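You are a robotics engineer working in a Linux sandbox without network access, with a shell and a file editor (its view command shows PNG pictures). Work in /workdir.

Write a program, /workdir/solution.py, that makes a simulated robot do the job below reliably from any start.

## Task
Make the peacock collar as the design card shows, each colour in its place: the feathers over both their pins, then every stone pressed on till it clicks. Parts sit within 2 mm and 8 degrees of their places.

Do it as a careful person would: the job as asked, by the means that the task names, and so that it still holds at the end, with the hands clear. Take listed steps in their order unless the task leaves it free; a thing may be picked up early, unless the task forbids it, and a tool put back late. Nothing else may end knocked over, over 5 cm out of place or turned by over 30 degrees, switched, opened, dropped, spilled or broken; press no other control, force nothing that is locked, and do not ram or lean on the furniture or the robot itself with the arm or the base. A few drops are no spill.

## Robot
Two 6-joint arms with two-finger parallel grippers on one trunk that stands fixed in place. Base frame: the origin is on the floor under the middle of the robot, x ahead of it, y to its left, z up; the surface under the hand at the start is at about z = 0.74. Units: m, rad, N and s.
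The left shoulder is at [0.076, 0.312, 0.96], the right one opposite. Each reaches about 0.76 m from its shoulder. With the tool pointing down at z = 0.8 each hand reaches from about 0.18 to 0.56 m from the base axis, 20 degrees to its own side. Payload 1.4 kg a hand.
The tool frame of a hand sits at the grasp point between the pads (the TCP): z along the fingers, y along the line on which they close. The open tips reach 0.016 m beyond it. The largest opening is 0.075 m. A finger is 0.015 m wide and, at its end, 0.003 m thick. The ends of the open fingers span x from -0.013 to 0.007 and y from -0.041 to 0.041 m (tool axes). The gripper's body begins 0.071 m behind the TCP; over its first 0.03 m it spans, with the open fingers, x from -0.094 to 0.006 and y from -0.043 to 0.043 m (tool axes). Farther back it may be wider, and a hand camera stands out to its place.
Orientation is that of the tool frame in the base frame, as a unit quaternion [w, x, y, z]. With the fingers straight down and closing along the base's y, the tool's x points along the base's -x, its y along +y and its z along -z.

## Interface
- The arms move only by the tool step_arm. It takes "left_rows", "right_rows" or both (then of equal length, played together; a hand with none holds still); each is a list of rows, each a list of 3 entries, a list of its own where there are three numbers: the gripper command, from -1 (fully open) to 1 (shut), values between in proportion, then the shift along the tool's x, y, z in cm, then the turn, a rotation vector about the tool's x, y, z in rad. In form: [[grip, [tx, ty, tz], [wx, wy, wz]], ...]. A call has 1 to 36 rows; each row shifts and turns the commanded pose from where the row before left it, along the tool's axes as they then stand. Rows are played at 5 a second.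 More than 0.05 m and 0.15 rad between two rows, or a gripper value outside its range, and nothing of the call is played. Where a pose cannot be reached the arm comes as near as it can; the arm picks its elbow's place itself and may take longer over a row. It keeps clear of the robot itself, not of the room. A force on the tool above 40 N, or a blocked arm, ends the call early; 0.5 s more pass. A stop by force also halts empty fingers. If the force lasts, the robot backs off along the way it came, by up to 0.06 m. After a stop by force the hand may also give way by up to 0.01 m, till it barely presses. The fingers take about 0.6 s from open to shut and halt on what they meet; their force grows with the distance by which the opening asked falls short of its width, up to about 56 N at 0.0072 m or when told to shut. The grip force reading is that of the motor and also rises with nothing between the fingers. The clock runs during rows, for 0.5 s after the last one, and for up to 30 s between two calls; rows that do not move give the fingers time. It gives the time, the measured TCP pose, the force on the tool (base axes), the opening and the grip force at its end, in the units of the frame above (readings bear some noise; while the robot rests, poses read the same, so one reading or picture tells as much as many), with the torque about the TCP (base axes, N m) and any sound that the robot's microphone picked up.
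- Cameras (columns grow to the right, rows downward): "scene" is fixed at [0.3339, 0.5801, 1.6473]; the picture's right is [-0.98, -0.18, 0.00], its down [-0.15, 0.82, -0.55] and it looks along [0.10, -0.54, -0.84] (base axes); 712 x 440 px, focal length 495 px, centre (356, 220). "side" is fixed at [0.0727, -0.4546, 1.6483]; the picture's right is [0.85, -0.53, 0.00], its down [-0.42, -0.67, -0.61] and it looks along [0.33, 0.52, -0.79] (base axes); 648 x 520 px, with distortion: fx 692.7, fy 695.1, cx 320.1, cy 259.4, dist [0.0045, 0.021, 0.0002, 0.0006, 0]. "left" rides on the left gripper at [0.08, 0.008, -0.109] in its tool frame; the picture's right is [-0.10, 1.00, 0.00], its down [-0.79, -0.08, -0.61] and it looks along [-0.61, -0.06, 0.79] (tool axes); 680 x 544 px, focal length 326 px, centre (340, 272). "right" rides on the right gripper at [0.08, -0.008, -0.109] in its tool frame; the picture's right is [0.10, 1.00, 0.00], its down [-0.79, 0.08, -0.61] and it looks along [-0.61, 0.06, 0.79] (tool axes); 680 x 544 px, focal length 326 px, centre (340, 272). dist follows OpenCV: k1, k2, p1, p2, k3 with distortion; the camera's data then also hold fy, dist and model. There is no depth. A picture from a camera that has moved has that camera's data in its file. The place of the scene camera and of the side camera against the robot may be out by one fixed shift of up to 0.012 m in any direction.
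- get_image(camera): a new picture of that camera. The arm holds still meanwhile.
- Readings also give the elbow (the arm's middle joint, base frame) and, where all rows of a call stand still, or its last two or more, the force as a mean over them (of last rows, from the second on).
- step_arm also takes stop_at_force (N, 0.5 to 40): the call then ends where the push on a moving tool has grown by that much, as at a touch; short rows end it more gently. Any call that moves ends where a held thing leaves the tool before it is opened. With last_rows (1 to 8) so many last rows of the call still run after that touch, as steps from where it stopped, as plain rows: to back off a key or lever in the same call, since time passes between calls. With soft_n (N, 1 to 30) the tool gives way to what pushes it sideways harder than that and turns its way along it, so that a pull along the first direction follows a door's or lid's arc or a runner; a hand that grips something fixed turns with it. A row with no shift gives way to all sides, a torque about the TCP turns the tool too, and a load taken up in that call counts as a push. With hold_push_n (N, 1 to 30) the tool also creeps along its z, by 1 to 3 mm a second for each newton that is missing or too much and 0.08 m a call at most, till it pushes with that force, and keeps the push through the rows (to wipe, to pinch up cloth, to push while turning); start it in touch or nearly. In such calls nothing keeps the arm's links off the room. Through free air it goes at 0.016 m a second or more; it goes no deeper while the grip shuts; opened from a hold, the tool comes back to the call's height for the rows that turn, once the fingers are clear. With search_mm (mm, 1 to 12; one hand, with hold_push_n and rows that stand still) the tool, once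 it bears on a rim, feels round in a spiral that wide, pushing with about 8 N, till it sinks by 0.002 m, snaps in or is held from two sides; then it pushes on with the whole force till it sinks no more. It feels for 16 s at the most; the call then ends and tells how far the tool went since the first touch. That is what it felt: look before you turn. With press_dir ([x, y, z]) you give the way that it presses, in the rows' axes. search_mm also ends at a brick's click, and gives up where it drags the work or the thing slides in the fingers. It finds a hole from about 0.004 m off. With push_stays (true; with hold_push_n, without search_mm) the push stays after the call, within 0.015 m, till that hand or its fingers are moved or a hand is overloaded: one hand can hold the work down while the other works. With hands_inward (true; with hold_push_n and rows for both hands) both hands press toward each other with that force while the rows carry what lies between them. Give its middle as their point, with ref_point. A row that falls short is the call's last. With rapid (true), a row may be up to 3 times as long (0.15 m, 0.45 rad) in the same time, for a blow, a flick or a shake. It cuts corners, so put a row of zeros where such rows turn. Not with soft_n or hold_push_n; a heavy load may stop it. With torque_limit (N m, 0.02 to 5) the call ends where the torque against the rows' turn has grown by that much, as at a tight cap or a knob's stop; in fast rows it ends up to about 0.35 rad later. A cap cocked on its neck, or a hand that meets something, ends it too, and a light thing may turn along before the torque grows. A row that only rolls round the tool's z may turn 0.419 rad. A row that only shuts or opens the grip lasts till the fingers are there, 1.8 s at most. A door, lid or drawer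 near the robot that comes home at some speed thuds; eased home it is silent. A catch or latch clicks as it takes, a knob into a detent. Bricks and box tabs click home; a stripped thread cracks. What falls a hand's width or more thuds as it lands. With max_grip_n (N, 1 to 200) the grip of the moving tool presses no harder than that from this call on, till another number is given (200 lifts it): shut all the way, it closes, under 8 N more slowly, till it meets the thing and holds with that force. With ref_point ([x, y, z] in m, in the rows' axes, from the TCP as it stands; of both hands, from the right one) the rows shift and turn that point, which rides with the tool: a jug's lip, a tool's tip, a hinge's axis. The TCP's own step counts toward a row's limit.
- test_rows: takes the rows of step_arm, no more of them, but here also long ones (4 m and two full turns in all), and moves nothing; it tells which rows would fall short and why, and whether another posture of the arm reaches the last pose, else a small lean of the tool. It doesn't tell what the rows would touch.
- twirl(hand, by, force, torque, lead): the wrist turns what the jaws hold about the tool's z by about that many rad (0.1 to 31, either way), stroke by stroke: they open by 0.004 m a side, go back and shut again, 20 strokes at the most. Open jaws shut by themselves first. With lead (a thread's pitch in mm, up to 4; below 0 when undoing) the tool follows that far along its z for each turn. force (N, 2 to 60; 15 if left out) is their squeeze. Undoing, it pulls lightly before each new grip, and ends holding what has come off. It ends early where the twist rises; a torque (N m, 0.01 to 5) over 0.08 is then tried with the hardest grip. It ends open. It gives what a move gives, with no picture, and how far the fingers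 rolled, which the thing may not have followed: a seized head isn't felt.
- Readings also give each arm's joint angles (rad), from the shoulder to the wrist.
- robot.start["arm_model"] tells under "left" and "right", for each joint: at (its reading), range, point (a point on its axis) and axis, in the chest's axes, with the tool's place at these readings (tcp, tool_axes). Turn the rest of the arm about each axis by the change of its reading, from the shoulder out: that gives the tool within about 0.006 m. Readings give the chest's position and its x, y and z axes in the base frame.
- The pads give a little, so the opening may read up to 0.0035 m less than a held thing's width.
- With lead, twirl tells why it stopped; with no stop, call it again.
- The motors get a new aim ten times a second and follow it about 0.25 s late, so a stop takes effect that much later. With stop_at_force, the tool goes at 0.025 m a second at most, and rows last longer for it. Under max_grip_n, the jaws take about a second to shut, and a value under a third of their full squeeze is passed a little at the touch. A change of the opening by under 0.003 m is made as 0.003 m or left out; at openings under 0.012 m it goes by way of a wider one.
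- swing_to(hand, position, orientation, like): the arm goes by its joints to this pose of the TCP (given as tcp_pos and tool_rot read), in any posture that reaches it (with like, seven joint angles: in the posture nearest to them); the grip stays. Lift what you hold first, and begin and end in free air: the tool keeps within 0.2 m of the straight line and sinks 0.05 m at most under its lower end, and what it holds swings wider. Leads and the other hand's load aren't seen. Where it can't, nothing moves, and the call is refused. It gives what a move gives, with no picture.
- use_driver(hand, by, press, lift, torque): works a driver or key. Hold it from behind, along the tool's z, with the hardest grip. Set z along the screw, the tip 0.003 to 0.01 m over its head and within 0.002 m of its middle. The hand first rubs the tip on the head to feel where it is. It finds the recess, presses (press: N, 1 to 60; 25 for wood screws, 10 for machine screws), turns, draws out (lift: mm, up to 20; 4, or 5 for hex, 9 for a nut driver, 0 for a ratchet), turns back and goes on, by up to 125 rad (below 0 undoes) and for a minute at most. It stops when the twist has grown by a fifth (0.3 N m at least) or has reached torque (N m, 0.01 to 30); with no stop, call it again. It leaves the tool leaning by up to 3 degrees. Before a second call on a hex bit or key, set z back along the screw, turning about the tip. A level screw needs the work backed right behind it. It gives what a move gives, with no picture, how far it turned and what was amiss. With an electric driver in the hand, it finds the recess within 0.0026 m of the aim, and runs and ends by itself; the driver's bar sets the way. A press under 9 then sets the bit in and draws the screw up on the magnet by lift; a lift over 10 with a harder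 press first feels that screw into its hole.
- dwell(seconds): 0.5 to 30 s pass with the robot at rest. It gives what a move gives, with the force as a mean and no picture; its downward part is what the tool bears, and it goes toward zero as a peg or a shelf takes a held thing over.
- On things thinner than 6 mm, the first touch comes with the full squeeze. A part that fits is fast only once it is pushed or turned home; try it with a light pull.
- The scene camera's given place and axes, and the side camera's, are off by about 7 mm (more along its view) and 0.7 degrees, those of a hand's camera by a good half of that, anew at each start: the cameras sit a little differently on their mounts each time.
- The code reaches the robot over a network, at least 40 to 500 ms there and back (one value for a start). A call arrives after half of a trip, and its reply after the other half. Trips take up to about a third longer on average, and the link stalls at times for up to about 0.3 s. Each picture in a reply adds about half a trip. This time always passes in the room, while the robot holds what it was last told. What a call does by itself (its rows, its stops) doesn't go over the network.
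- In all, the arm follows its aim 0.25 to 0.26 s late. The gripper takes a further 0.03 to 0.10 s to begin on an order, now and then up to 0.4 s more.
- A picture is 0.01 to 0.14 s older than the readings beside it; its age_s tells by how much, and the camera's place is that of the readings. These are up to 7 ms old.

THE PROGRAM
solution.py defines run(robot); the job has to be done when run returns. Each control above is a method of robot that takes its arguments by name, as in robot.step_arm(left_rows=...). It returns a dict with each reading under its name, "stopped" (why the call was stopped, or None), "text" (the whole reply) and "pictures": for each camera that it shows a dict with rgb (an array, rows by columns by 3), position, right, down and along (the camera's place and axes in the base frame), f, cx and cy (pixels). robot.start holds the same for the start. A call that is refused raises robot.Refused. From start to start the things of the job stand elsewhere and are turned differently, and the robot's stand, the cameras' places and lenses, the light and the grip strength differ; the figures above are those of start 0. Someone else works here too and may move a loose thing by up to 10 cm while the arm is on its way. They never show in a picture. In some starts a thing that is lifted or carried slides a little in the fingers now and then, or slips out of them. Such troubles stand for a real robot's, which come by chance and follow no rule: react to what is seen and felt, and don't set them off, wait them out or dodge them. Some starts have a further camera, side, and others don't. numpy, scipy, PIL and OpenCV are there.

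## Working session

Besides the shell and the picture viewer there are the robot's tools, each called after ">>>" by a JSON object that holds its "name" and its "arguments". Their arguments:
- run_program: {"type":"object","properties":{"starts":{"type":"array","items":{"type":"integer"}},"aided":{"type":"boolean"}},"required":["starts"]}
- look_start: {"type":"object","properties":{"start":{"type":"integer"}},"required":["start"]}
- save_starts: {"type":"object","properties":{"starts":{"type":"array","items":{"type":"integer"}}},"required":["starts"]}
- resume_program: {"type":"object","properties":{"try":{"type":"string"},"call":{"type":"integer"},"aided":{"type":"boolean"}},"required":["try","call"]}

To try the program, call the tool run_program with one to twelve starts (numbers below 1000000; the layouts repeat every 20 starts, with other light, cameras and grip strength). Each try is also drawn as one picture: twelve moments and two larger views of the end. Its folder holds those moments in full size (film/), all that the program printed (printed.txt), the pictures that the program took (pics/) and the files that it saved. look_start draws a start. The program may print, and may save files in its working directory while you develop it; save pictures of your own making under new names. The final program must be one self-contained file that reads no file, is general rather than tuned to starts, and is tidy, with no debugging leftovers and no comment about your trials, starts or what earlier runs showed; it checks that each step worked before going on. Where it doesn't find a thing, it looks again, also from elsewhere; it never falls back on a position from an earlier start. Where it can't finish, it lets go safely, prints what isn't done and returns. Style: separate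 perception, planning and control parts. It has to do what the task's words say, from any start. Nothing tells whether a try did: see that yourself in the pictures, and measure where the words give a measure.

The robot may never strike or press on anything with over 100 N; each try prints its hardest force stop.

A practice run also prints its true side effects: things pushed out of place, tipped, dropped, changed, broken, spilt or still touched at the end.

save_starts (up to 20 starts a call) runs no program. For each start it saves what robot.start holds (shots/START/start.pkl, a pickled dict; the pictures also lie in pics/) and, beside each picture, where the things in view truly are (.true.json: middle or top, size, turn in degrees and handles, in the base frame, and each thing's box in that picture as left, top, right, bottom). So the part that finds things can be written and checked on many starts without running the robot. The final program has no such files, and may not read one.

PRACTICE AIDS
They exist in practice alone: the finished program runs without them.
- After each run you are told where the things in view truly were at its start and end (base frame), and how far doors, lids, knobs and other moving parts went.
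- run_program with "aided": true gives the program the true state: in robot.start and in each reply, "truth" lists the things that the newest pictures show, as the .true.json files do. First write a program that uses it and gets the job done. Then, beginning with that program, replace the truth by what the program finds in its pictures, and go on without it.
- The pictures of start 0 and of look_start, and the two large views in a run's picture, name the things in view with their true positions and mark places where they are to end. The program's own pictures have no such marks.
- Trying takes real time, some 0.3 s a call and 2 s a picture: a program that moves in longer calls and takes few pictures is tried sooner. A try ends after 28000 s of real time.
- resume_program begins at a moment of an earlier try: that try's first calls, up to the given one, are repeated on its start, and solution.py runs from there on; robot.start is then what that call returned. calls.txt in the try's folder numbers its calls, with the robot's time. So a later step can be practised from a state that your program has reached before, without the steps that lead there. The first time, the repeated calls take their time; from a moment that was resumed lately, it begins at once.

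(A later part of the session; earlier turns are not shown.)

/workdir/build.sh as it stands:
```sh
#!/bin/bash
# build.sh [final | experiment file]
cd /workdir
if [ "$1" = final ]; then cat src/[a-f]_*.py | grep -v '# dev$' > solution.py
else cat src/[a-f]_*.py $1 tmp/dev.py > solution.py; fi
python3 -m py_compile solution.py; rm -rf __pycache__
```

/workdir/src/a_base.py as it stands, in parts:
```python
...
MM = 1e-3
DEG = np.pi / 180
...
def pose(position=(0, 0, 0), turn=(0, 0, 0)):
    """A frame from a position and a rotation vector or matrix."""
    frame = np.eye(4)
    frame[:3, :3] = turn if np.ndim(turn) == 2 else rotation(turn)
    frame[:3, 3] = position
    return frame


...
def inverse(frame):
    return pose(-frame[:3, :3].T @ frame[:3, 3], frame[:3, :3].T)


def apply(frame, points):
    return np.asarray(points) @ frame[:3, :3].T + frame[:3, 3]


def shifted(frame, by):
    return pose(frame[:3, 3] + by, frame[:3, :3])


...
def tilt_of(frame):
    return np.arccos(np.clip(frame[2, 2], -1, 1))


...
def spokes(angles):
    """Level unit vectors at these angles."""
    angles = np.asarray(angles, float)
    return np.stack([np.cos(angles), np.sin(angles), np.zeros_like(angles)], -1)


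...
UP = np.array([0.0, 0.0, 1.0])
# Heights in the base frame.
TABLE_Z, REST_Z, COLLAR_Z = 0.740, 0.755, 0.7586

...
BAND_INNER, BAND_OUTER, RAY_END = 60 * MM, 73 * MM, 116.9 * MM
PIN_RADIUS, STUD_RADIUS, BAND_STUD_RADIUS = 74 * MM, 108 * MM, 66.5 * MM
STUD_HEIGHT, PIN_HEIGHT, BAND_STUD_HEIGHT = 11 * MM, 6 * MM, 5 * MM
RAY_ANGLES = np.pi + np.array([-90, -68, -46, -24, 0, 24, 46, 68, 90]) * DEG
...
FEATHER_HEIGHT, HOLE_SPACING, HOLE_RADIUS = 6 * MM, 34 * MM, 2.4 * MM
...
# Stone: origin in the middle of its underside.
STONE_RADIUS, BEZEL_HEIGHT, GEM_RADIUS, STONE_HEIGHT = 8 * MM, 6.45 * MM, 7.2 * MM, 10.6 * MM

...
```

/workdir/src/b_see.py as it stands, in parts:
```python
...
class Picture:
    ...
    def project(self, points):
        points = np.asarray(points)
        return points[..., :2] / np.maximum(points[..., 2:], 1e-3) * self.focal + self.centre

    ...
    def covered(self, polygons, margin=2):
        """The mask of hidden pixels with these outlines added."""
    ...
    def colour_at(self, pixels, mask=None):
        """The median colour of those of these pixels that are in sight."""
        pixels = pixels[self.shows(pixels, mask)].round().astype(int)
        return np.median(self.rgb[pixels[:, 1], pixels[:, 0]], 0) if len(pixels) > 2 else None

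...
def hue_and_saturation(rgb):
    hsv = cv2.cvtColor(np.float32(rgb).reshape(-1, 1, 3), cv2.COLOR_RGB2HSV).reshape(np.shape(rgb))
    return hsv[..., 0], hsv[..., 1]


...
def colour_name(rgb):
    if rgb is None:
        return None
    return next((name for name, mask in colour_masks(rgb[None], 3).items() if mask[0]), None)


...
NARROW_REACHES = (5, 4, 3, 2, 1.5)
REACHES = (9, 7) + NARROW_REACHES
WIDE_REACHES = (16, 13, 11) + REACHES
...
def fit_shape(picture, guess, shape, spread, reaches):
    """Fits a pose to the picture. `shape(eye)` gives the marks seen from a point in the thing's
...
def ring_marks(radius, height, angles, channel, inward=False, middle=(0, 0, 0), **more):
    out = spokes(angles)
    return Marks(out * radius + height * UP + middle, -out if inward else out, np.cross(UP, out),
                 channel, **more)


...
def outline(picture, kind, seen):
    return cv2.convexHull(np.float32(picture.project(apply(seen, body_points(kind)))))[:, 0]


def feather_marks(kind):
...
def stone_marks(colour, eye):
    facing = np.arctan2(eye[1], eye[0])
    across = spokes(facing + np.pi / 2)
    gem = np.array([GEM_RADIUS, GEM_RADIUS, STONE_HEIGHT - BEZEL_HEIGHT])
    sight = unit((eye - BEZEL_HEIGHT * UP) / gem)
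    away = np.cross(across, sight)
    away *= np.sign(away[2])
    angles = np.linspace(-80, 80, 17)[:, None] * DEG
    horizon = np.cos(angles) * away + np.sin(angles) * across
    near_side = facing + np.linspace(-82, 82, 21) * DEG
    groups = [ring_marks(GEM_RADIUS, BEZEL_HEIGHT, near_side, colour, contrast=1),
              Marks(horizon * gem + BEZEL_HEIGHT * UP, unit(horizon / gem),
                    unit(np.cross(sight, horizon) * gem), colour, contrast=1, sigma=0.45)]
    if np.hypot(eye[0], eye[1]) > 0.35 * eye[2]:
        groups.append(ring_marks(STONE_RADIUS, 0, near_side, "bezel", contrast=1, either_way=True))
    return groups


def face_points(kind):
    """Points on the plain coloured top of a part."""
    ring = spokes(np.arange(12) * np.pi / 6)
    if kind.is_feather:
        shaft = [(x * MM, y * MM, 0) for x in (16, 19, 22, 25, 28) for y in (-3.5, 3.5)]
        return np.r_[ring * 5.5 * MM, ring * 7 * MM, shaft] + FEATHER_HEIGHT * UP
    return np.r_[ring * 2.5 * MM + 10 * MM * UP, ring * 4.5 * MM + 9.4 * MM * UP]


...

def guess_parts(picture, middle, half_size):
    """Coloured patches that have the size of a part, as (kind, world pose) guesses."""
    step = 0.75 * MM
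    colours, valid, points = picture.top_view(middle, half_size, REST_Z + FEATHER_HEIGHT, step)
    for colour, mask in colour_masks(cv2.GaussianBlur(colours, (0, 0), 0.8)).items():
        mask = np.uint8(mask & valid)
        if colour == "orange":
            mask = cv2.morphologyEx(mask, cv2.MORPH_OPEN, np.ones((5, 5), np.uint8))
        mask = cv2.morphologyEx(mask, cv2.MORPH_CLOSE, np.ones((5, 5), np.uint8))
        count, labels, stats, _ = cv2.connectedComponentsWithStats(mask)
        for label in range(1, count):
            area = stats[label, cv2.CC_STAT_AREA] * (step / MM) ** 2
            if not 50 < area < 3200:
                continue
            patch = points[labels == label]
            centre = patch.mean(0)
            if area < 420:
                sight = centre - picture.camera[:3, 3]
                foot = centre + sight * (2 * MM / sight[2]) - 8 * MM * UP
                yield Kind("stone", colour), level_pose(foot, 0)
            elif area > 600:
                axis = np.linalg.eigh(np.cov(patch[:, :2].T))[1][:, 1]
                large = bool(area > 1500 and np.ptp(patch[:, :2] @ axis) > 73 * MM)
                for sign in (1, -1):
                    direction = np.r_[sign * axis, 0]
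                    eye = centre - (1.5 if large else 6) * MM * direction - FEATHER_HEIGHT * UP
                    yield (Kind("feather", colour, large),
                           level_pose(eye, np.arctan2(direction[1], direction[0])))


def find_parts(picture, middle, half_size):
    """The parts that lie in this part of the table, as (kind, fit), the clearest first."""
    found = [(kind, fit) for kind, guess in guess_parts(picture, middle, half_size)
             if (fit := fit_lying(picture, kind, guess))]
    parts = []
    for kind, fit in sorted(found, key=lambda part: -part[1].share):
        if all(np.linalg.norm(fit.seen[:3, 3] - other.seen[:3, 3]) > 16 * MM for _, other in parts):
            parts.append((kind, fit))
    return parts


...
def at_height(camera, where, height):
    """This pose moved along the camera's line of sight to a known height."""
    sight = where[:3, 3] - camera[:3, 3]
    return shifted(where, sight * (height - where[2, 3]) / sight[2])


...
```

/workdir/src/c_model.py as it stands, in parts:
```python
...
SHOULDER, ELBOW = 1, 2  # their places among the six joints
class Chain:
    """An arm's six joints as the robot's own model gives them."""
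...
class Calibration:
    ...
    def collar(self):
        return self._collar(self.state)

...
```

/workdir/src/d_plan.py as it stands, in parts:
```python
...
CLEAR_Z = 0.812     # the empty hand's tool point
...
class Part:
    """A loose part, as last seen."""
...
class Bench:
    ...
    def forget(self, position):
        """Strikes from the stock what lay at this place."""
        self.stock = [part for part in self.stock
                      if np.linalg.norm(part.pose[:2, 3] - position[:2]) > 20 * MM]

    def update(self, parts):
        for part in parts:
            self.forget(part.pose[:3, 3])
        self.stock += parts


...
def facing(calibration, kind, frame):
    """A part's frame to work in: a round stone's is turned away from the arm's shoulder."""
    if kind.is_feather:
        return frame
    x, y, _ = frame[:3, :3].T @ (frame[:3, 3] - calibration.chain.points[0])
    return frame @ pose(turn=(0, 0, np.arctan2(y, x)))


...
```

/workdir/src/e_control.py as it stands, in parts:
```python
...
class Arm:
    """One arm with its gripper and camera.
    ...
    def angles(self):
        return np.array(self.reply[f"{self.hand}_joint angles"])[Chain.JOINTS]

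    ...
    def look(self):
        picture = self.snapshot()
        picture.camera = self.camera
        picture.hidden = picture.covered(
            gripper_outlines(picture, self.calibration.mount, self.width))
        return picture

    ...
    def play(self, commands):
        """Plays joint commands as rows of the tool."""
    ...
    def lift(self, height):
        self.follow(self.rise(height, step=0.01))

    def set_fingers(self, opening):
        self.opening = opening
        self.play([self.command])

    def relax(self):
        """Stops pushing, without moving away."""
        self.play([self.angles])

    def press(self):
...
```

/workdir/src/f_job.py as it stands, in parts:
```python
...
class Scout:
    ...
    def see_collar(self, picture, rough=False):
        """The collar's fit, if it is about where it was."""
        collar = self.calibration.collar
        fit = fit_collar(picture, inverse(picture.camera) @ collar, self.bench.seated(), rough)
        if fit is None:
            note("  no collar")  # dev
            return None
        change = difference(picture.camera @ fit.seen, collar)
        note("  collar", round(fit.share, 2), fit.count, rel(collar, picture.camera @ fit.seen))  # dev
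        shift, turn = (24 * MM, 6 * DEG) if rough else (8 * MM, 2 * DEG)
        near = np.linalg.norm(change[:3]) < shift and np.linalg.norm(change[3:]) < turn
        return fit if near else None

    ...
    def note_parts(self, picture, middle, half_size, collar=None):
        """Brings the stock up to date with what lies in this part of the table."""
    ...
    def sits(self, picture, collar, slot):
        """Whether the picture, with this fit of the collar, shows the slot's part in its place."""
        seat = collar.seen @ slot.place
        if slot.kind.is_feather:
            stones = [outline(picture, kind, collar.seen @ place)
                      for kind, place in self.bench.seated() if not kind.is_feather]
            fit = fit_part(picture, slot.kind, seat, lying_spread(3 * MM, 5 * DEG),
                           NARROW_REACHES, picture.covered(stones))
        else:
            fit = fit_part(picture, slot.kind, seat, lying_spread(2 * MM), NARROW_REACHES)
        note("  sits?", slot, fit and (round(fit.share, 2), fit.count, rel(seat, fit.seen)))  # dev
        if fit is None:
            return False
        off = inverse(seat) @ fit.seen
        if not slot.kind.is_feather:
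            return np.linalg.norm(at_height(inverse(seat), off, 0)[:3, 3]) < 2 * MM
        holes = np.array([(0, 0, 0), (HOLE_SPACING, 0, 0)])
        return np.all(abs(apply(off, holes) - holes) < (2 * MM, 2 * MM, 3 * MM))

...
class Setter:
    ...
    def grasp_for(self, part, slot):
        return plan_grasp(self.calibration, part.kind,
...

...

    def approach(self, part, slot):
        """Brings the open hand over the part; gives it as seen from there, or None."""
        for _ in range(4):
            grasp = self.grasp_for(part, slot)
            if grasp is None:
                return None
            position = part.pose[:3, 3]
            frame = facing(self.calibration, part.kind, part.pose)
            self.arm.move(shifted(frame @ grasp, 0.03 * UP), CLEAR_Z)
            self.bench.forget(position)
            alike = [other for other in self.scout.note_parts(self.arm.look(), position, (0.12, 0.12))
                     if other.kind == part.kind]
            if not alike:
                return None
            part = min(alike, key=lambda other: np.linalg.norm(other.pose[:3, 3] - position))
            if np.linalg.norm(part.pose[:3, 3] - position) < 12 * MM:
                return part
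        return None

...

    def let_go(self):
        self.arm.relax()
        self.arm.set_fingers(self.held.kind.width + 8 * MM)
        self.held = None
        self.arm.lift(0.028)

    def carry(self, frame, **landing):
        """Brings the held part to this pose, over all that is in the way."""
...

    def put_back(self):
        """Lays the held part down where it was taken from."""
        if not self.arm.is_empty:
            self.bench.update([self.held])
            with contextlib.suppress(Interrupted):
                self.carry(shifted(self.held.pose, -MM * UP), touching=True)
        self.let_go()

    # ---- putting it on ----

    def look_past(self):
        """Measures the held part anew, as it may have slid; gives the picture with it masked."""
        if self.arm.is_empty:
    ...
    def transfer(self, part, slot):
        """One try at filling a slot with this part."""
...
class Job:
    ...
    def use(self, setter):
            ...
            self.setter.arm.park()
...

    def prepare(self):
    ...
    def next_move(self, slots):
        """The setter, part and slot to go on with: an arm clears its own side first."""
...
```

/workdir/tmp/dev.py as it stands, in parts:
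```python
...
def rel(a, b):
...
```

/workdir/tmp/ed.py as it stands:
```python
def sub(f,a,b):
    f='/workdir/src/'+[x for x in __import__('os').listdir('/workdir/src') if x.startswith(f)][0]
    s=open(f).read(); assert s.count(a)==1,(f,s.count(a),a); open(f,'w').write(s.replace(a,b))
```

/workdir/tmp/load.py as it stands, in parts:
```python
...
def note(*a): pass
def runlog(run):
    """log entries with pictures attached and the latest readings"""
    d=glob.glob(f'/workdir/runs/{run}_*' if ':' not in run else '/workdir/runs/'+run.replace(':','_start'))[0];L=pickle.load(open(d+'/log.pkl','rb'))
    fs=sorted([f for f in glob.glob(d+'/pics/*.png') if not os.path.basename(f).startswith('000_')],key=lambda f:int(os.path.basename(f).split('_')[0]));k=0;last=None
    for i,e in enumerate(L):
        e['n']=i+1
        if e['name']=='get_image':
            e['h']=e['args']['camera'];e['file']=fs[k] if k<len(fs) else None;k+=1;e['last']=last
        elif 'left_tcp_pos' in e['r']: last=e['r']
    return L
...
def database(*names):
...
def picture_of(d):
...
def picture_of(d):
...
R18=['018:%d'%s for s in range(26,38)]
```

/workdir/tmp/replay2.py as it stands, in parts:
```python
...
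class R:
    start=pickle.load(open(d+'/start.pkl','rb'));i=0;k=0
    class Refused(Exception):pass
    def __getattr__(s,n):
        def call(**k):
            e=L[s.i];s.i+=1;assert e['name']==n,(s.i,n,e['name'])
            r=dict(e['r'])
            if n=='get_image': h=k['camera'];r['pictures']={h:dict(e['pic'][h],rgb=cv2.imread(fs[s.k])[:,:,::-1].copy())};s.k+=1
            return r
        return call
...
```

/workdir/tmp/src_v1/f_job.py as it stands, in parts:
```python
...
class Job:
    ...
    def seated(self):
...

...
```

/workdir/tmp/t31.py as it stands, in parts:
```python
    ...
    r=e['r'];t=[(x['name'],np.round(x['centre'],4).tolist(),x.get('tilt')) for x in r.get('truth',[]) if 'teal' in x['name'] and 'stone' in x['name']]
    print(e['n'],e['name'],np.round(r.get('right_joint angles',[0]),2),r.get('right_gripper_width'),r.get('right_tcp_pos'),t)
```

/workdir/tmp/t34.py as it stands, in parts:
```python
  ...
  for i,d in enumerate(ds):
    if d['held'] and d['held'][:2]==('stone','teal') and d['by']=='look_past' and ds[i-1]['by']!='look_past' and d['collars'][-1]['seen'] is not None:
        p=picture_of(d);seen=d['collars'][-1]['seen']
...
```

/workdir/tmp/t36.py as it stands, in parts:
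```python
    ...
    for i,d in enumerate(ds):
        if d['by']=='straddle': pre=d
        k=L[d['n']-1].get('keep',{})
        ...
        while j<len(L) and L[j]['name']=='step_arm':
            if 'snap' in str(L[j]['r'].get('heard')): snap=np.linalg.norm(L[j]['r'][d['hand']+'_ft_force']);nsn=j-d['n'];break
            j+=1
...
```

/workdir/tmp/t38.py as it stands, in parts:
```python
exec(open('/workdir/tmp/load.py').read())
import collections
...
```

```bash
cd /workdir; cat > tmp/t40.py <<'E'
exec(open('/workdir/tmp/load.py').read())
rows=[]
for name in R18:
    L=runlog(name);ds=list(database(name));st=pickle.load(open('runs/'+name.replace(':','_start')+'/start.pkl','rb'))
    for i,d in enumerate(ds[:-1]):
        n=ds[i+1]
        if d['by']=='straddle' and n['by']=='look_past':
            h=d['hand'];f=[f for f in d['fits'] if f['seen'] is not None][-1];g=[f for f in n['fits'] if f['seen'] is not None]
            if not g: continue
            g=g[-1];p=picture_of(d)
            a=L[d['n']-2]['r'];b=L[d['n']]['r']
            dq=(np.array(b[h+'_joint angles'])-a[h+'_joint angles'])[Chain.JOINTS]*1e3
            dx=(np.array(b[h+'_tcp_pos'])-a[h+'_tcp_pos'])*1e3
            px=p.project(apply(g['seen'],(0,0,0.006)))-p.project(apply(f['seen'],(0,0,0.006)))
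            rows.append((d['id'],f['kind'][0],px,dx,dq,(inverse(d['mount']@f['seen'])[:3,3])*1e3,(d['mount']@f['seen'])[:3,3]*1e3,L[d['n']-1]['pic'][h].get('age_s'),np.array(b[h+'_ft_force'])))
for k in ('feather','stone'):
    r=[x for x in rows if x[1]==k];px=np.array([x[2] for x in r]);dx=np.array([x[3] for x in r])
    print(k,len(r),'px',px.mean(0),px.std(0),'dx',dx.mean(0),dx.std(0))
    A=np.c_[np.ones(len(r)),dx,[x[6] for x in r]-np.mean([x[6] for x in r],0)];c=np.linalg.lstsq(A,px[:,1],rcond=None)[0];print(c,(px[:,1]-A@c).std())
    for x in sorted(r,key=lambda x:-abs(x[2][1]))[:12]: print('  ',x[0],x[2],'dx',x[3],'dq',x[4],'in tool',x[6],x[7],x[8])
E
python3 tmp/t40.py
```

```text
feather 106 px [-0.21  1.85] [1.43 1.76] dx [-0.29  0.04 -0.76] [0.5  0.32 0.7 ]
[ 0.22 -1.5  -0.16 -1.59  0.05 -0.01  0.01] 0.3204921780659984
   018:35/58 [1.26 9.25] dx [-2.2 -0.2 -3.5] dq [  0.   0.  17. -14.   4.   0.] in tool [ 0.27 -0.44 17.56] 0.025 [ 0.5 -0.6  0.6]
   018:26/32 [1.49 8.86] dx [-2.5 -0.1 -3.1] dq [  0.  -2.  16. -16.   0.   3.] in tool [ 0.14 -0.39 16.76] 0.035 [-0.2  0.4  0.2]
   018:33/134 [0.55 5.94] dx [-1.8  0.2 -1.8] dq [ 0. -1.  9. -5.  0.  0.] in tool [ 0.87 -0.32 17.52] 0.052 [ 0.1 -0.9  1.3]
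   018:30/128 [0.6  5.65] dx [-1.6  0.6 -2.4] dq [ 2.  2. 10. -9.  2.  0.] in tool [ 0.74 -0.38 16.21] 0.032 [-1.5  0.5  0. ]
   018:32/104 [1.05 5.65] dx [-0.6  0.1 -2.8] dq [  0.   0.  13. -12.   5.   5.] in tool [ 0.9  -0.33 18.46] 0.042 [-1.7  0.3  0.7]
   018:31/77 [-1.01  4.75] dx [-0.5  0.  -2. ] dq [  2.   2.   6. -11.   0.   0.] in tool [-1.33  0.53 17.44] 0.024 [-1.8  0.2  0.1]
   018:26/45 [1.56 4.67] dx [-0.8  0.1 -2. ] dq [  0.   0.   8. -11.   1.   2.] in tool [ 0.13 -0.62 16.76] 0.014 [0.3 0.8 1.2]
   018:28/49 [0.33 4.5 ] dx [-0.8  0.6 -1.7] dq [2. 6. 0. 0. 5. 0.] in tool [-0.26 -0.1  16.33] 0.12 [ 0.1 -0.2  1.2]
   018:28/34 [-1.19  4.14] dx [-0.7  0.  -1.7] dq [  0.   0.   7. -11.   0.   3.] in tool [ 0.51  0.68 16.59] 0.096 [-0.3 -0.1  0.8]
   018:29/32 [-2.26  3.94] dx [-0.4 -0.2 -1.7] dq [ 0.  6. -5.  3.  0.  0.] in tool [-1.33  1.04 16.04] 0.042 [-0.2  1.   1.2]
   018:26/71 [1.28 3.71] dx [-0.6  0.2 -1.3] dq [ 0.  3.  0.  0.  0. -2.] in tool [ 0.29 -0.54 16.45] 0.023 [ 1.3 -0.1  1.2]
   018:27/104 [-0.69  3.68] dx [-1.1 -0.1 -0.7] dq [ 0.  0.  5. -5.  2.  5.] in tool [ 1.19  0.26 17.49] 0.037 [ 1.8 -0.3  3. ]
stone 124 px [0.1  1.28] [1.57 1.33] dx [-0.26  0.   -0.56] [0.46 0.3  0.54]
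[ 0.14 -1.4   0.15 -1.37 -0.01  0.1   0.14] 0.4296325182053326
   018:30/212 [-0.41  6.44] dx [-2.3  0.2 -2.7] dq [0. 9. 0. 2. 0. 0.] in tool [ 2.47 -0.16 19.67] 0.036 [0.2 0.6 0.2]
   018:33/219 [1.21 4.94] dx [-0.8  0.  -2.1] dq [ 1.  4.  5. -9.  2.  4.] in tool [ 2.95 -0.8  19.1 ] 0.042 [ 0.7 -0.1  0.1]
   018:36/311 [0.48 4.9 ] dx [-1.7  0.2 -1. ] dq [ 0.  0.  6. -5.  0.  0.] in tool [ 4.64  0.02 17.96] 0.019 [1.1 0.7 0.7]
   018:29/205 [0.35 4.68] dx [-1.2  0.4 -2.1] dq [0. 5. 0. 0. 0. 0.] in tool [ 2.81 -0.31 19.01] 0.029 [-0.1  0.  -0.1]
   018:35/392 [-0.12  3.99] dx [ 0.5 -0.2 -2.2] dq [  0.   0.  16. -19.   2.   3.] in tool [ 4.27 -0.02 21.03] 0.045 [0.5 0.5 1. ]
   018:31/253 [3.71 3.74] dx [-1.1 -0.2 -1.4] dq [ 1.  6. -1.  0.  0.  0.] in tool [ 2.66 -1.5  18.79] 0.039 [-0.1  0.1  0.5]
   018:28/237 [-0.44  3.48] dx [-1.2  0.6 -1.1] dq [ 0.  0.  7. -3.  0.  0.] in tool [ 2.38  0.14 19.22] 0.119 [-0.2  0.4  0.3]
   018:29/256 [0.1  3.46] dx [-0.6  0.3 -1.6] dq [0. 4. 0. 0. 4. 5.] in tool [ 2.15  0.01 18.85] 0.022 [ 0.6 -0.3  3.2]
   018:26/319 [1.76 3.43] dx [-0.8 -0.6 -1.4] dq [2. 3. 0. 0. 1. 5.] in tool [ 3.15 -0.75 19.44] 0.025 [0.3 0.9 0.5]
   018:27/160 [-1.06  3.41] dx [-1.  -0.5 -0.8] dq [ 0. -2.  4. -4.  0.  4.] in tool [ 0.9   0.4  18.58] 0.031 [0.5 0.  0. ]
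   018:31/319 [-0.18  3.39] dx [-0.7 -0.1 -1.3] dq [2. 5. 0. 2. 4. 2.] in tool [ 1.85  0.11 19.55] 0.015 [ 0.3 -0.2  1.1]
   018:37/230 [-1.77  3.2 ] dx [-0.6  0.2 -1.5] dq [2. 4. 0. 2. 4. 0.] in tool [ 3.08  0.76 18.89] 0.033 [-0.1 -1.5  2.3]
```

```bash
cd /workdir; cp -r src tmp/src_v2; cat > tmp/e.py <<'E'
exec(open('/workdir/tmp/ed.py').read())
sub('a','''TABLE_Z, REST_Z, COLLAR_Z = 0.740, 0.755, 0.7586''','''REST_Z, COLLAR_Z = 0.7548, 0.7586''')
sub('a','''STUD_HEIGHT, PIN_HEIGHT, BAND_STUD_HEIGHT = 11 * MM, 6 * MM, 5 * MM''','''STUD_HEIGHT, BAND_STUD_HEIGHT = 11 * MM, 5 * MM''')
sub('a','''PIN_RADIUS, STUD_RADIUS, BAND_STUD_RADIUS = 74 * MM, 108 * MM, 66.5 * MM''','''STUD_RADIUS, BAND_STUD_RADIUS = 108 * MM, 66.5 * MM''')
sub('a','''STONE_RADIUS, BEZEL_HEIGHT, GEM_RADIUS, STONE_HEIGHT = 8 * MM, 6.45 * MM, 7.2 * MM, 10.6 * MM''',
'''STONE_RADIUS, GEM_RADIUS = 8 * MM, 7.17 * MM
BEZEL_FOOT, BEZEL_HEIGHT, STONE_HEIGHT = 0.5 * MM, 6.95 * MM, 11.1 * MM''')
sub('b','''        groups.append(ring_marks(STONE_RADIUS, 0, near_side, "bezel", contrast=1, either_way=True))''',
'''        groups.append(ring_marks(STONE_RADIUS, BEZEL_FOOT, near_side, "bezel", contrast=1,
                                 either_way=True))''')
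s=open('/workdir/src/b_see.py').read()
a=s.index('def face_points');b=s.index('def guess_parts')
s=s[:a]+'''def has_colours(picture, kind, seen, mask=None):
    """Whether a part's face has its colour at this pose, and a stone its gold bezel."""
    def colour(points):
        return picture.colour_at(picture.project(apply(seen, points)), mask)

    ring = spokes(np.arange(12) * np.pi / 6) * MM
    if kind.is_feather:
        shaft = [(x * MM, y * MM, 0) for x in (16, 19, 22, 25, 28) for y in (-3.5, 3.5)]
        face = np.r_[5.5 * ring, 7 * ring, shaft] + FEATHER_HEIGHT * UP
        return colour_name(colour(face)) == kind.colour
    x, y, _ = inverse(seen)[:3, 3]
    wall = spokes(np.arctan2(y, x) + np.linspace(-50, 50, 7) * DEG) * STONE_RADIUS
    bezel = colour(np.concatenate([wall + height * MM * UP for height in (2.5, 4, 5.5)]))
    gem = colour(np.r_[2.5 * ring, 4.5 * ring] + (STONE_HEIGHT - MM) * UP)
    return colour_name(gem) == kind.colour and (
        bezel is None or 12 < hue_and_saturation(bezel)[0] < 75)


def fit_part(picture, kind, guess, spread, reaches=REACHES, mask=None):
    """Fits a part's shape near a guess; None if it is not there."""
    def shape(eye):
        groups = feather_marks(kind) if kind.is_feather else stone_marks(kind.colour, eye)
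        return [replace(marks, mask=mask) for marks in groups]

    if not kind.is_feather:
        spread = np.r_[spread[:5], 1e-5]  # round, so its turn is left alone
    fit = fit_shape(picture, guess, shape, spread, reaches)
    least_share, least_count = (0.75, 35) if kind.is_feather else (0.55, 16)
    return fit if fit.share > least_share and fit.count >= least_count else None


def lying_spread(height, tilt=0.7 * DEG):
    return np.array([10 * MM, 10 * MM, height, tilt, tilt, 20 * DEG])


def fit_lying(picture, kind, guess, height=4 * MM):
    """Fits a part that lies near this world pose: as guessed, or else leaning on something."""
    guess = inverse(picture.camera) @ guess
    fit = fit_part(picture, kind, guess, lying_spread(height))
    if fit is None or fit.share < (0.93 if kind.is_feather else 0.72):
        leaning = fit_part(picture, kind, guess, lying_spread(8 * MM, 12 * DEG), WIDE_REACHES)
        if leaning and leaning.share > max(0.82, fit.share + 0.04 if fit else 0):
            return leaning
    return fit if fit and fit.share > 0.72 else None


'''+s[b:]
open('/workdir/src/b_see.py','w').write(s)
sub('b','''             if (fit := fit_lying(picture, kind, guess))]''','''             if (fit := fit_lying(picture, kind, guess)) and has_colours(picture, kind, fit.seen)
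             and tilt_of(picture.camera @ fit.seen) < 30 * DEG]''')
sub('b','''foot = centre + sight * (2 * MM / sight[2]) - 8 * MM * UP''','''foot = centre + sight * (2.5 * MM / sight[2]) - 8.5 * MM * UP''')
sub('f','''        if slot.kind.is_feather:
            stones = [outline(picture, kind, collar.seen @ place)
                      for kind, place in self.bench.seated() if not kind.is_feather]
            fit = fit_part(picture, slot.kind, seat, lying_spread(3 * MM, 5 * DEG),
                           NARROW_REACHES, picture.covered(stones))
        else:
            fit = fit_part(picture, slot.kind, seat, lying_spread(2 * MM), NARROW_REACHES)
''','''        mask, spread = None, lying_spread(2 * MM)
        if slot.kind.is_feather:
            mask = picture.covered(outline(picture, kind, collar.seen @ place)
                                   for kind, place in self.bench.seated() if not kind.is_feather)
            spread = lying_spread(3 * MM, 5 * DEG)
        fit = fit_part(picture, slot.kind, seat, spread, NARROW_REACHES, mask)
''')
sub('f','''        if fit is None:
            return False
        off = inverse(seat) @ fit.seen
        if not slot.kind.is_feather:
            return np.linalg.norm(at_height(inverse(seat), off, 0)[:3, 3]) < 2 * MM
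''','''        if fit is None or not has_colours(picture, slot.kind, fit.seen, mask):
            return False
        off = inverse(seat) @ fit.seen
        if not slot.kind.is_feather:
            return np.linalg.norm(at_height(inverse(seat), off, 0.6 * MM)[:2, 3]) < 2 * MM
''')
s=open('/workdir/src/f_job.py').read()
a=s.index('    def approach');b=s.index('    def let_go')
s=s[:a]+'''    def approach(self, part, grasp):
        """Brings the open hand over the part; gives it as seen from there, or None."""
        position = part.pose[:3, 3]
        frame = facing(self.calibration, part.kind, part.pose)
        self.arm.move(shifted(frame @ grasp, 0.03 * UP), CLEAR_Z)
        picture = self.arm.look()
        self.bench.forget(position)
        for other in self.scout.note_parts(picture, position, (0.12, 0.12)):
            if np.linalg.norm(other.pose[:2, 3] - position[:2]) < 12 * MM:
                return other if other.kind == part.kind else None
        fit = fit_lying(picture, part.kind, part.pose, MM)  # in the hand's shadow colours fade
        return Part(part.kind, picture.camera @ fit.seen) if fit and fit.share > 0.9 else None

    def straddle(self, part, grasp):
        """Brings the fingers down on both sides of the part; gives whether they are there."""
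        arm, kind = self.arm, part.kind
        part.pose = facing(self.calibration, kind, part.pose)
        tolerance = np.array((3.5, 4, 1.3) if kind.is_feather else (2, 3, 0.9)) * MM
        for attempt in range(6):
            arm.move(part.pose @ grasp, height=0.018, touching=attempt > 0)
            picture = arm.look()
            fit = fit_lying(picture, kind, part.pose, 0.7 * MM)
            if fit is None:
                note("  part gone")  # dev
                return False
            seen = picture.camera @ fit.seen
            miss = (inverse(seen) @ arm.tool - grasp)[:3, 3]
            note("  before grip", round(fit.share, 2), fit.count, miss * 1e3, rel(part.pose, seen))  # dev
            part.pose = seen
            if np.all(abs(miss) < tolerance * max(1, attempt / 3)):
                return True
        return False

    def pick(self, part, slot):
        """Takes the part; gives whether that worked."""
        arm, kind = self.arm, part.kind
        arm.opening = kind.width + 18 * MM
        part = self.approach(part, self.grasp_for(part, slot))
        grasp = self.grasp_for(part, slot) if part else None
        if grasp is None or not self.straddle(part, grasp):
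            arm.lift(0.03)
            return False
        self.bench.forget(part.pose[:3, 3])
        self.held = part
        arm.set_fingers(0)
        self.in_hand = pose((inverse(arm.tool) @ part.pose)[:3, 3] * (1, 0, 1), grasp[:3, :3].T)
        self.gripped = self.in_hand
        note("  width", arm.width, arm.reply[f"{arm.hand}_gripper_force"], rel(inverse(grasp), self.in_hand), "pitch", round(tilt_of(grasp @ np.diag([1, -1, -1, 1])), 2), "elbow", arm.angles[ELBOW])  # dev
        if abs(arm.width + MM - kind.width) > 4 * MM:
            self.let_go()
            return False
        arm.lift(0.028)
        return True

'''+s[b:]
open('/workdir/src/f_job.py','w').write(s)
sub('f','''        self.arm.relax()
        self.arm.set_fingers(self.held''','''        self.arm.set_fingers(self.held''')
sub('e','''    def set_fingers(self, opening):
        self.opening = opening
        self.play([self.command])

    def relax(self):
        """Stops pushing, without moving away."""
        self.play([self.angles])
''','''    def set_fingers(self, opening):
        """First takes the strain out of the joints, or the fingers' jolt would let them slip."""
        self.play([self.angles])
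        self.opening = opening
        self.play([self.command])
''')
sub('f','''            self.bench.update([self.held])
            with contextlib.suppress(Interrupted):
                self.carry(shifted(self.held.pose, -MM * UP), touching=True)
''','''            self.bench.update([self.held])
            rest = shifted(self.held.pose, -MM * UP)
            with contextlib.suppress(Interrupted):
                try:
                    self.carry(rest, touching=True)
                except Unreachable:  # it has swung too far in the fingers to be set level
                    self.in_hand = pose(self.in_hand[:3, 3], self.gripped[:3, :3])
                    self.carry(rest, touching=True)
''')
E
python3 tmp/e.py; grep -n "TABLE_Z\|PIN_\|face_points\|relax" src/*; cat > tmp/x30.py <<'E'
class Job(Job):
    def assemble(self):
        self.prepare()
        real=Arm.press
        for slot in self.bench.slots[18:]:
            move=self.next_move([slot]);self.use(move[0]);s=self.setter;s.arm.press=lambda:True
            above=s.press_from_above
            def pfa(slot,s=s,above=above):
                def press():
                    s.arm.look();r=real(s.arm);s.arm.look();return r
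                s.arm.press=press
                return above(slot)
            s.press_from_above=pfa
            s.transfer(*move[1:])
        for k in (0,8):
          for slot in (self.bench.slots[k],self.bench.slots[9+k]):
            move=self.next_move([slot]);self.use(move[0]);s=self.setter;s.arm.press=lambda:True
            s.transfer(*move[1:])
E
./build.sh tmp/x30.py
```

```text
(no output)
```

>>> {"name": "run_program", "arguments": {"starts": [35,32,28]}}

```text
start 35: the program ran to its end; ended at 293 s after 151 calls; force stops 0; side effects: none; picture: runs/019_start35/film.png
truly, at the start (base frame, m): large feather drop middle [0.394, -0.215, 0.758], turned 178.0 degrees; feather drop middle [0.527, 0.259, 0.758], turned -173.0 degrees; feather drop middle [0.534, -0.317, 0.758], turned 178.0 degrees; feather drop middle [0.514, 0.363, 0.758], turned -173.0 degrees; feather drop middle [0.538, -0.213, 0.758], turned 178.0 degrees; feather drop middle [0.533, 0.208, 0.758], turned -173.0 degrees; feather drop middle [0.532, -0.368, 0.758], turned 178.0 degrees; feather drop middle [0.52, 0.312, 0.758], turned -173.0 degrees; feather drop middle [0.536, -0.264, 0.758], turned 178.0 degrees; snap stone middle [0.431, 0.249, 0.76], turned 97.0 degrees; snap stone middle [0.382, 0.193, 0.76], turned 97.0 degrees; snap stone middle [0.437, -0.312, 0.76], turned 88.0 degrees; snap stone middle [0.371, 0.287, 0.76], turned 97.0 degrees; snap stone middle [0.381, -0.36, 0.76], turned 88.0 degrees; snap stone middle [0.437, 0.199, 0.76], turned 97.0 degrees; snap stone middle [0.384, -0.265, 0.76], turned 88.0 degrees
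truly, at the end (base frame, m): large feather drop middle [0.394, -0.216, 0.758], turned 178.0 degrees; feather drop middle [0.526, 0.259, 0.758], turned -173.0 degrees; feather drop middle [0.534, -0.318, 0.758], turned 178.0 degrees; feather drop middle [0.513, 0.363, 0.758], turned -173.0 degrees; feather drop middle [0.537, -0.213, 0.758], turned 178.0 degrees; feather drop middle [0.533, 0.208, 0.758], turned -173.0 degrees; feather drop middle [0.532, -0.369, 0.758], turned 178.0 degrees; feather drop middle [0.5, 0.083, 0.762], turned 91.0 degrees; feather drop middle [0.535, -0.262, 0.758], turned 178.0 degrees; snap stone middle [0.43, 0.249, 0.76], turned 97.0 degrees; snap stone middle [0.382, 0.192, 0.76], turned 97.0 degrees; snap stone middle [0.437, -0.312, 0.76], turned 88.0 degrees; snap stone middle [0.37, 0.287, 0.76], turned 97.0 degrees; snap stone middle [0.381, -0.36, 0.76], turned 88.0 degrees; snap stone middle [0.436, 0.199, 0.76], turned 97.0 degrees; snap stone middle [0.384, -0.265, 0.76], turned 88.0 degrees
Stopped: the collar is not clear to see.
Not done: green feather on ray 2, teal feather on ray 3, green feather on ray 4, large blue feather on ray 5, green feather on ray 6, teal feather on ray 7, green feather on ray 8, purple feather on ray 9, blue stone on ray 2, orange stone on ray 3, blue stone on ray 4, green stone on ray 5, blue stone on ray 6, orange stone on ray 7, blue stone on ray 8, orange stone on ray 9, teal stone on the band's left stud

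start 32: the program ran to its end; ended at 254 s after 156 calls; force stops 0; side effects: none; picture: runs/019_start32/film.png
truly, at the start (base frame, m): large feather drop middle [0.475, -0.266, 0.758], turned 179.0 degrees; feather drop middle [0.569, 0.214, 0.758], turned -178.0 degrees; feather drop middle [0.617, -0.365, 0.758], turned 179.0 degrees; feather drop middle [0.564, 0.318, 0.758], turned -178.0 degrees; feather drop middle [0.618, -0.26, 0.758], turned 179.0 degrees; feather drop middle [0.571, 0.163, 0.758], turned -178.0 degrees; feather drop middle [0.616, -0.416, 0.758], turned 179.0 degrees; feather drop middle [0.566, 0.267, 0.758], turned -178.0 degrees; feather drop middle [0.618, -0.311, 0.758], turned 179.0 degrees; snap stone middle [0.472, 0.212, 0.76], turned 92.0 degrees; snap stone middle [0.419, 0.159, 0.76], turned 92.0 degrees; snap stone middle [0.521, -0.362, 0.76], turned 89.0 degrees; snap stone middle [0.416, 0.254, 0.76], turned 92.0 degrees; snap stone middle [0.465, -0.411, 0.76], turned 89.0 degrees; snap stone middle [0.474, 0.162, 0.76], turned 92.0 degrees; snap stone middle [0.466, -0.316, 0.76], turned 89.0 degrees
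truly, at the end (base frame, m): large feather drop middle [0.474, -0.267, 0.758], turned 179.0 degrees; feather drop middle [0.569, 0.214, 0.758], turned -178.0 degrees; feather drop middle [0.616, -0.366, 0.758], turned 179.0 degrees; feather drop middle [0.564, 0.318, 0.758], turned -178.0 degrees; feather drop middle [0.618, -0.261, 0.758], turned 179.0 degrees; feather drop middle [0.571, 0.163, 0.758], turned -178.0 degrees; feather drop middle [0.615, -0.417, 0.758], turned 179.0 degrees; feather drop middle [0.566, 0.267, 0.758], turned -178.0 degrees; feather drop middle [0.549, -0.164, 0.762], turned -90.0 degrees; snap stone middle [0.472, 0.212, 0.76], turned 92.0 degrees; snap stone middle [0.419, 0.159, 0.76], turned 92.0 degrees; snap stone middle [0.52, -0.362, 0.76], turned 89.0 degrees; snap stone middle [0.416, 0.254, 0.76], turned 92.0 degrees; snap stone middle [0.464, -0.411, 0.76], turned 89.0 degrees; snap stone middle [0.474, 0.162, 0.76], turned 92.0 degrees; snap stone middle [0.465, -0.316, 0.76], turned 89.0 degrees
Not done: purple feather on ray 1, green feather on ray 2, teal feather on ray 3, green feather on ray 4, large blue feather on ray 5, green feather on ray 6, teal feather on ray 7, green feather on ray 8, orange stone on ray 1, blue stone on ray 2, orange stone on ray 3, blue stone on ray 4, green stone on ray 5, blue stone on ray 6, orange stone on ray 7, blue stone on ray 8, teal stone on the band's left stud, teal stone on the band's right stud

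start 28: the program ran to its end; ended at 295 s after 188 calls; force stops 1, the hardest at 91 N; side effects: none; picture: runs/019_start28/film.png
truly, at the start (base frame, m): large feather drop middle [0.308, -0.339, 0.758], turned -175.0 degrees; feather drop middle [0.46, 0.143, 0.758], turned 175.0 degrees; feather drop middle [0.459, -0.424, 0.758], turned -175.0 degrees; feather drop middle [0.468, 0.248, 0.758], turned 175.0 degrees; feather drop middle [0.45, -0.319, 0.758], turned -175.0 degrees; feather drop middle [0.456, 0.093, 0.758], turned 175.0 degrees; feather drop middle [0.463, -0.475, 0.758], turned -175.0 degrees; feather drop middle [0.464, 0.197, 0.758], turned 175.0 degrees; feather drop middle [0.455, -0.37, 0.758], turned -175.0 degrees; snap stone middle [0.364, 0.153, 0.76], turned 85.0 degrees; snap stone middle [0.305, 0.108, 0.76], turned 85.0 degrees; snap stone middle [0.363, -0.43, 0.76], turned 95.0 degrees; snap stone middle [0.313, 0.202, 0.76], turned 85.0 degrees; snap stone middle [0.312, -0.484, 0.76], turned 95.0 degrees; snap stone middle [0.36, 0.103, 0.76], turned 85.0 degrees; snap stone middle [0.304, -0.39, 0.76], turned 95.0 degrees
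truly, at the end (base frame, m): large feather drop middle [0.308, -0.339, 0.758], turned -175.0 degrees; feather drop middle [0.46, 0.144, 0.758], turned 176.0 degrees; feather drop middle [0.459, -0.424, 0.758], turned -175.0 degrees; feather drop middle [0.468, 0.248, 0.758], turned 176.0 degrees; feather drop middle [0.45, -0.319, 0.758], turned -175.0 degrees; feather drop middle [0.456, 0.093, 0.758], turned 176.0 degrees; feather drop middle [0.463, -0.475, 0.758], turned -175.0 degrees; feather drop middle [0.464, 0.197, 0.758], turned 176.0 degrees; feather drop middle [0.455, -0.371, 0.758], turned -175.0 degrees; snap stone middle [0.364, 0.153, 0.76], turned 86.0 degrees; snap stone middle [0.305, 0.108, 0.76], turned 86.0 degrees; snap stone middle [0.363, -0.43, 0.76], turned 94.0 degrees; snap stone middle [0.312, 0.202, 0.76], turned 86.0 degrees; snap stone middle [0.312, -0.484, 0.76], turned 95.0 degrees; snap stone middle [0.36, 0.103, 0.76], turned 86.0 degrees; snap stone middle [0.304, -0.389, 0.76], turned 95.0 degrees
Stopped: the collar is not to be found.
Not done: purple feather on ray 1, green feather on ray 2, teal feather on ray 3, green feather on ray 4, large blue feather on ray 5, green feather on ray 6, teal feather on ray 7, green feather on ray 8, purple feather on ray 9, orange stone on ray 1, blue stone on ray 2, orange stone on ray 3, blue stone on ray 4, green stone on ray 5, blue stone on ray 6, orange stone on ray 7, blue stone on ray 8, orange stone on ray 9
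```

```bash
cd /workdir && ls runs | tail -20 && cat tmp/x30.py && wc -l src/*.py
```

```text
014_start2
014_start5
015_start5
016_start20
016_start21
018_start26
018_start27
018_start28
018_start29
018_start30
018_start31
018_start32
018_start33
018_start34
018_start35
018_start36
018_start37
019_start28
019_start32
019_start35
class Job(Job):
    def assemble(self):
        self.prepare()
        real=Arm.press
        for slot in self.bench.slots[18:]:
            move=self.next_move([slot]);self.use(move[0]);s=self.setter;s.arm.press=lambda:True
            above=s.press_from_above
            def pfa(slot,s=s,above=above):
                def press():
                    s.arm.look();r=real(s.arm);s.arm.look();return r
                s.arm.press=press
                return above(slot)
            s.press_from_above=pfa
            s.transfer(*move[1:])
        for k in (0,8):
          for slot in (self.bench.slots[k],self.bench.slots[9+k]):
            move=self.next_move([slot]);self.use(move[0]);s=self.setter;s.arm.press=lambda:True
            s.transfer(*move[1:])
  131 src/a_base.py
  550 src/b_see.py
  126 src/c_model.py
  130 src/d_plan.py
  231 src/e_control.py
  444 src/f_job.py
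 1612 total
```

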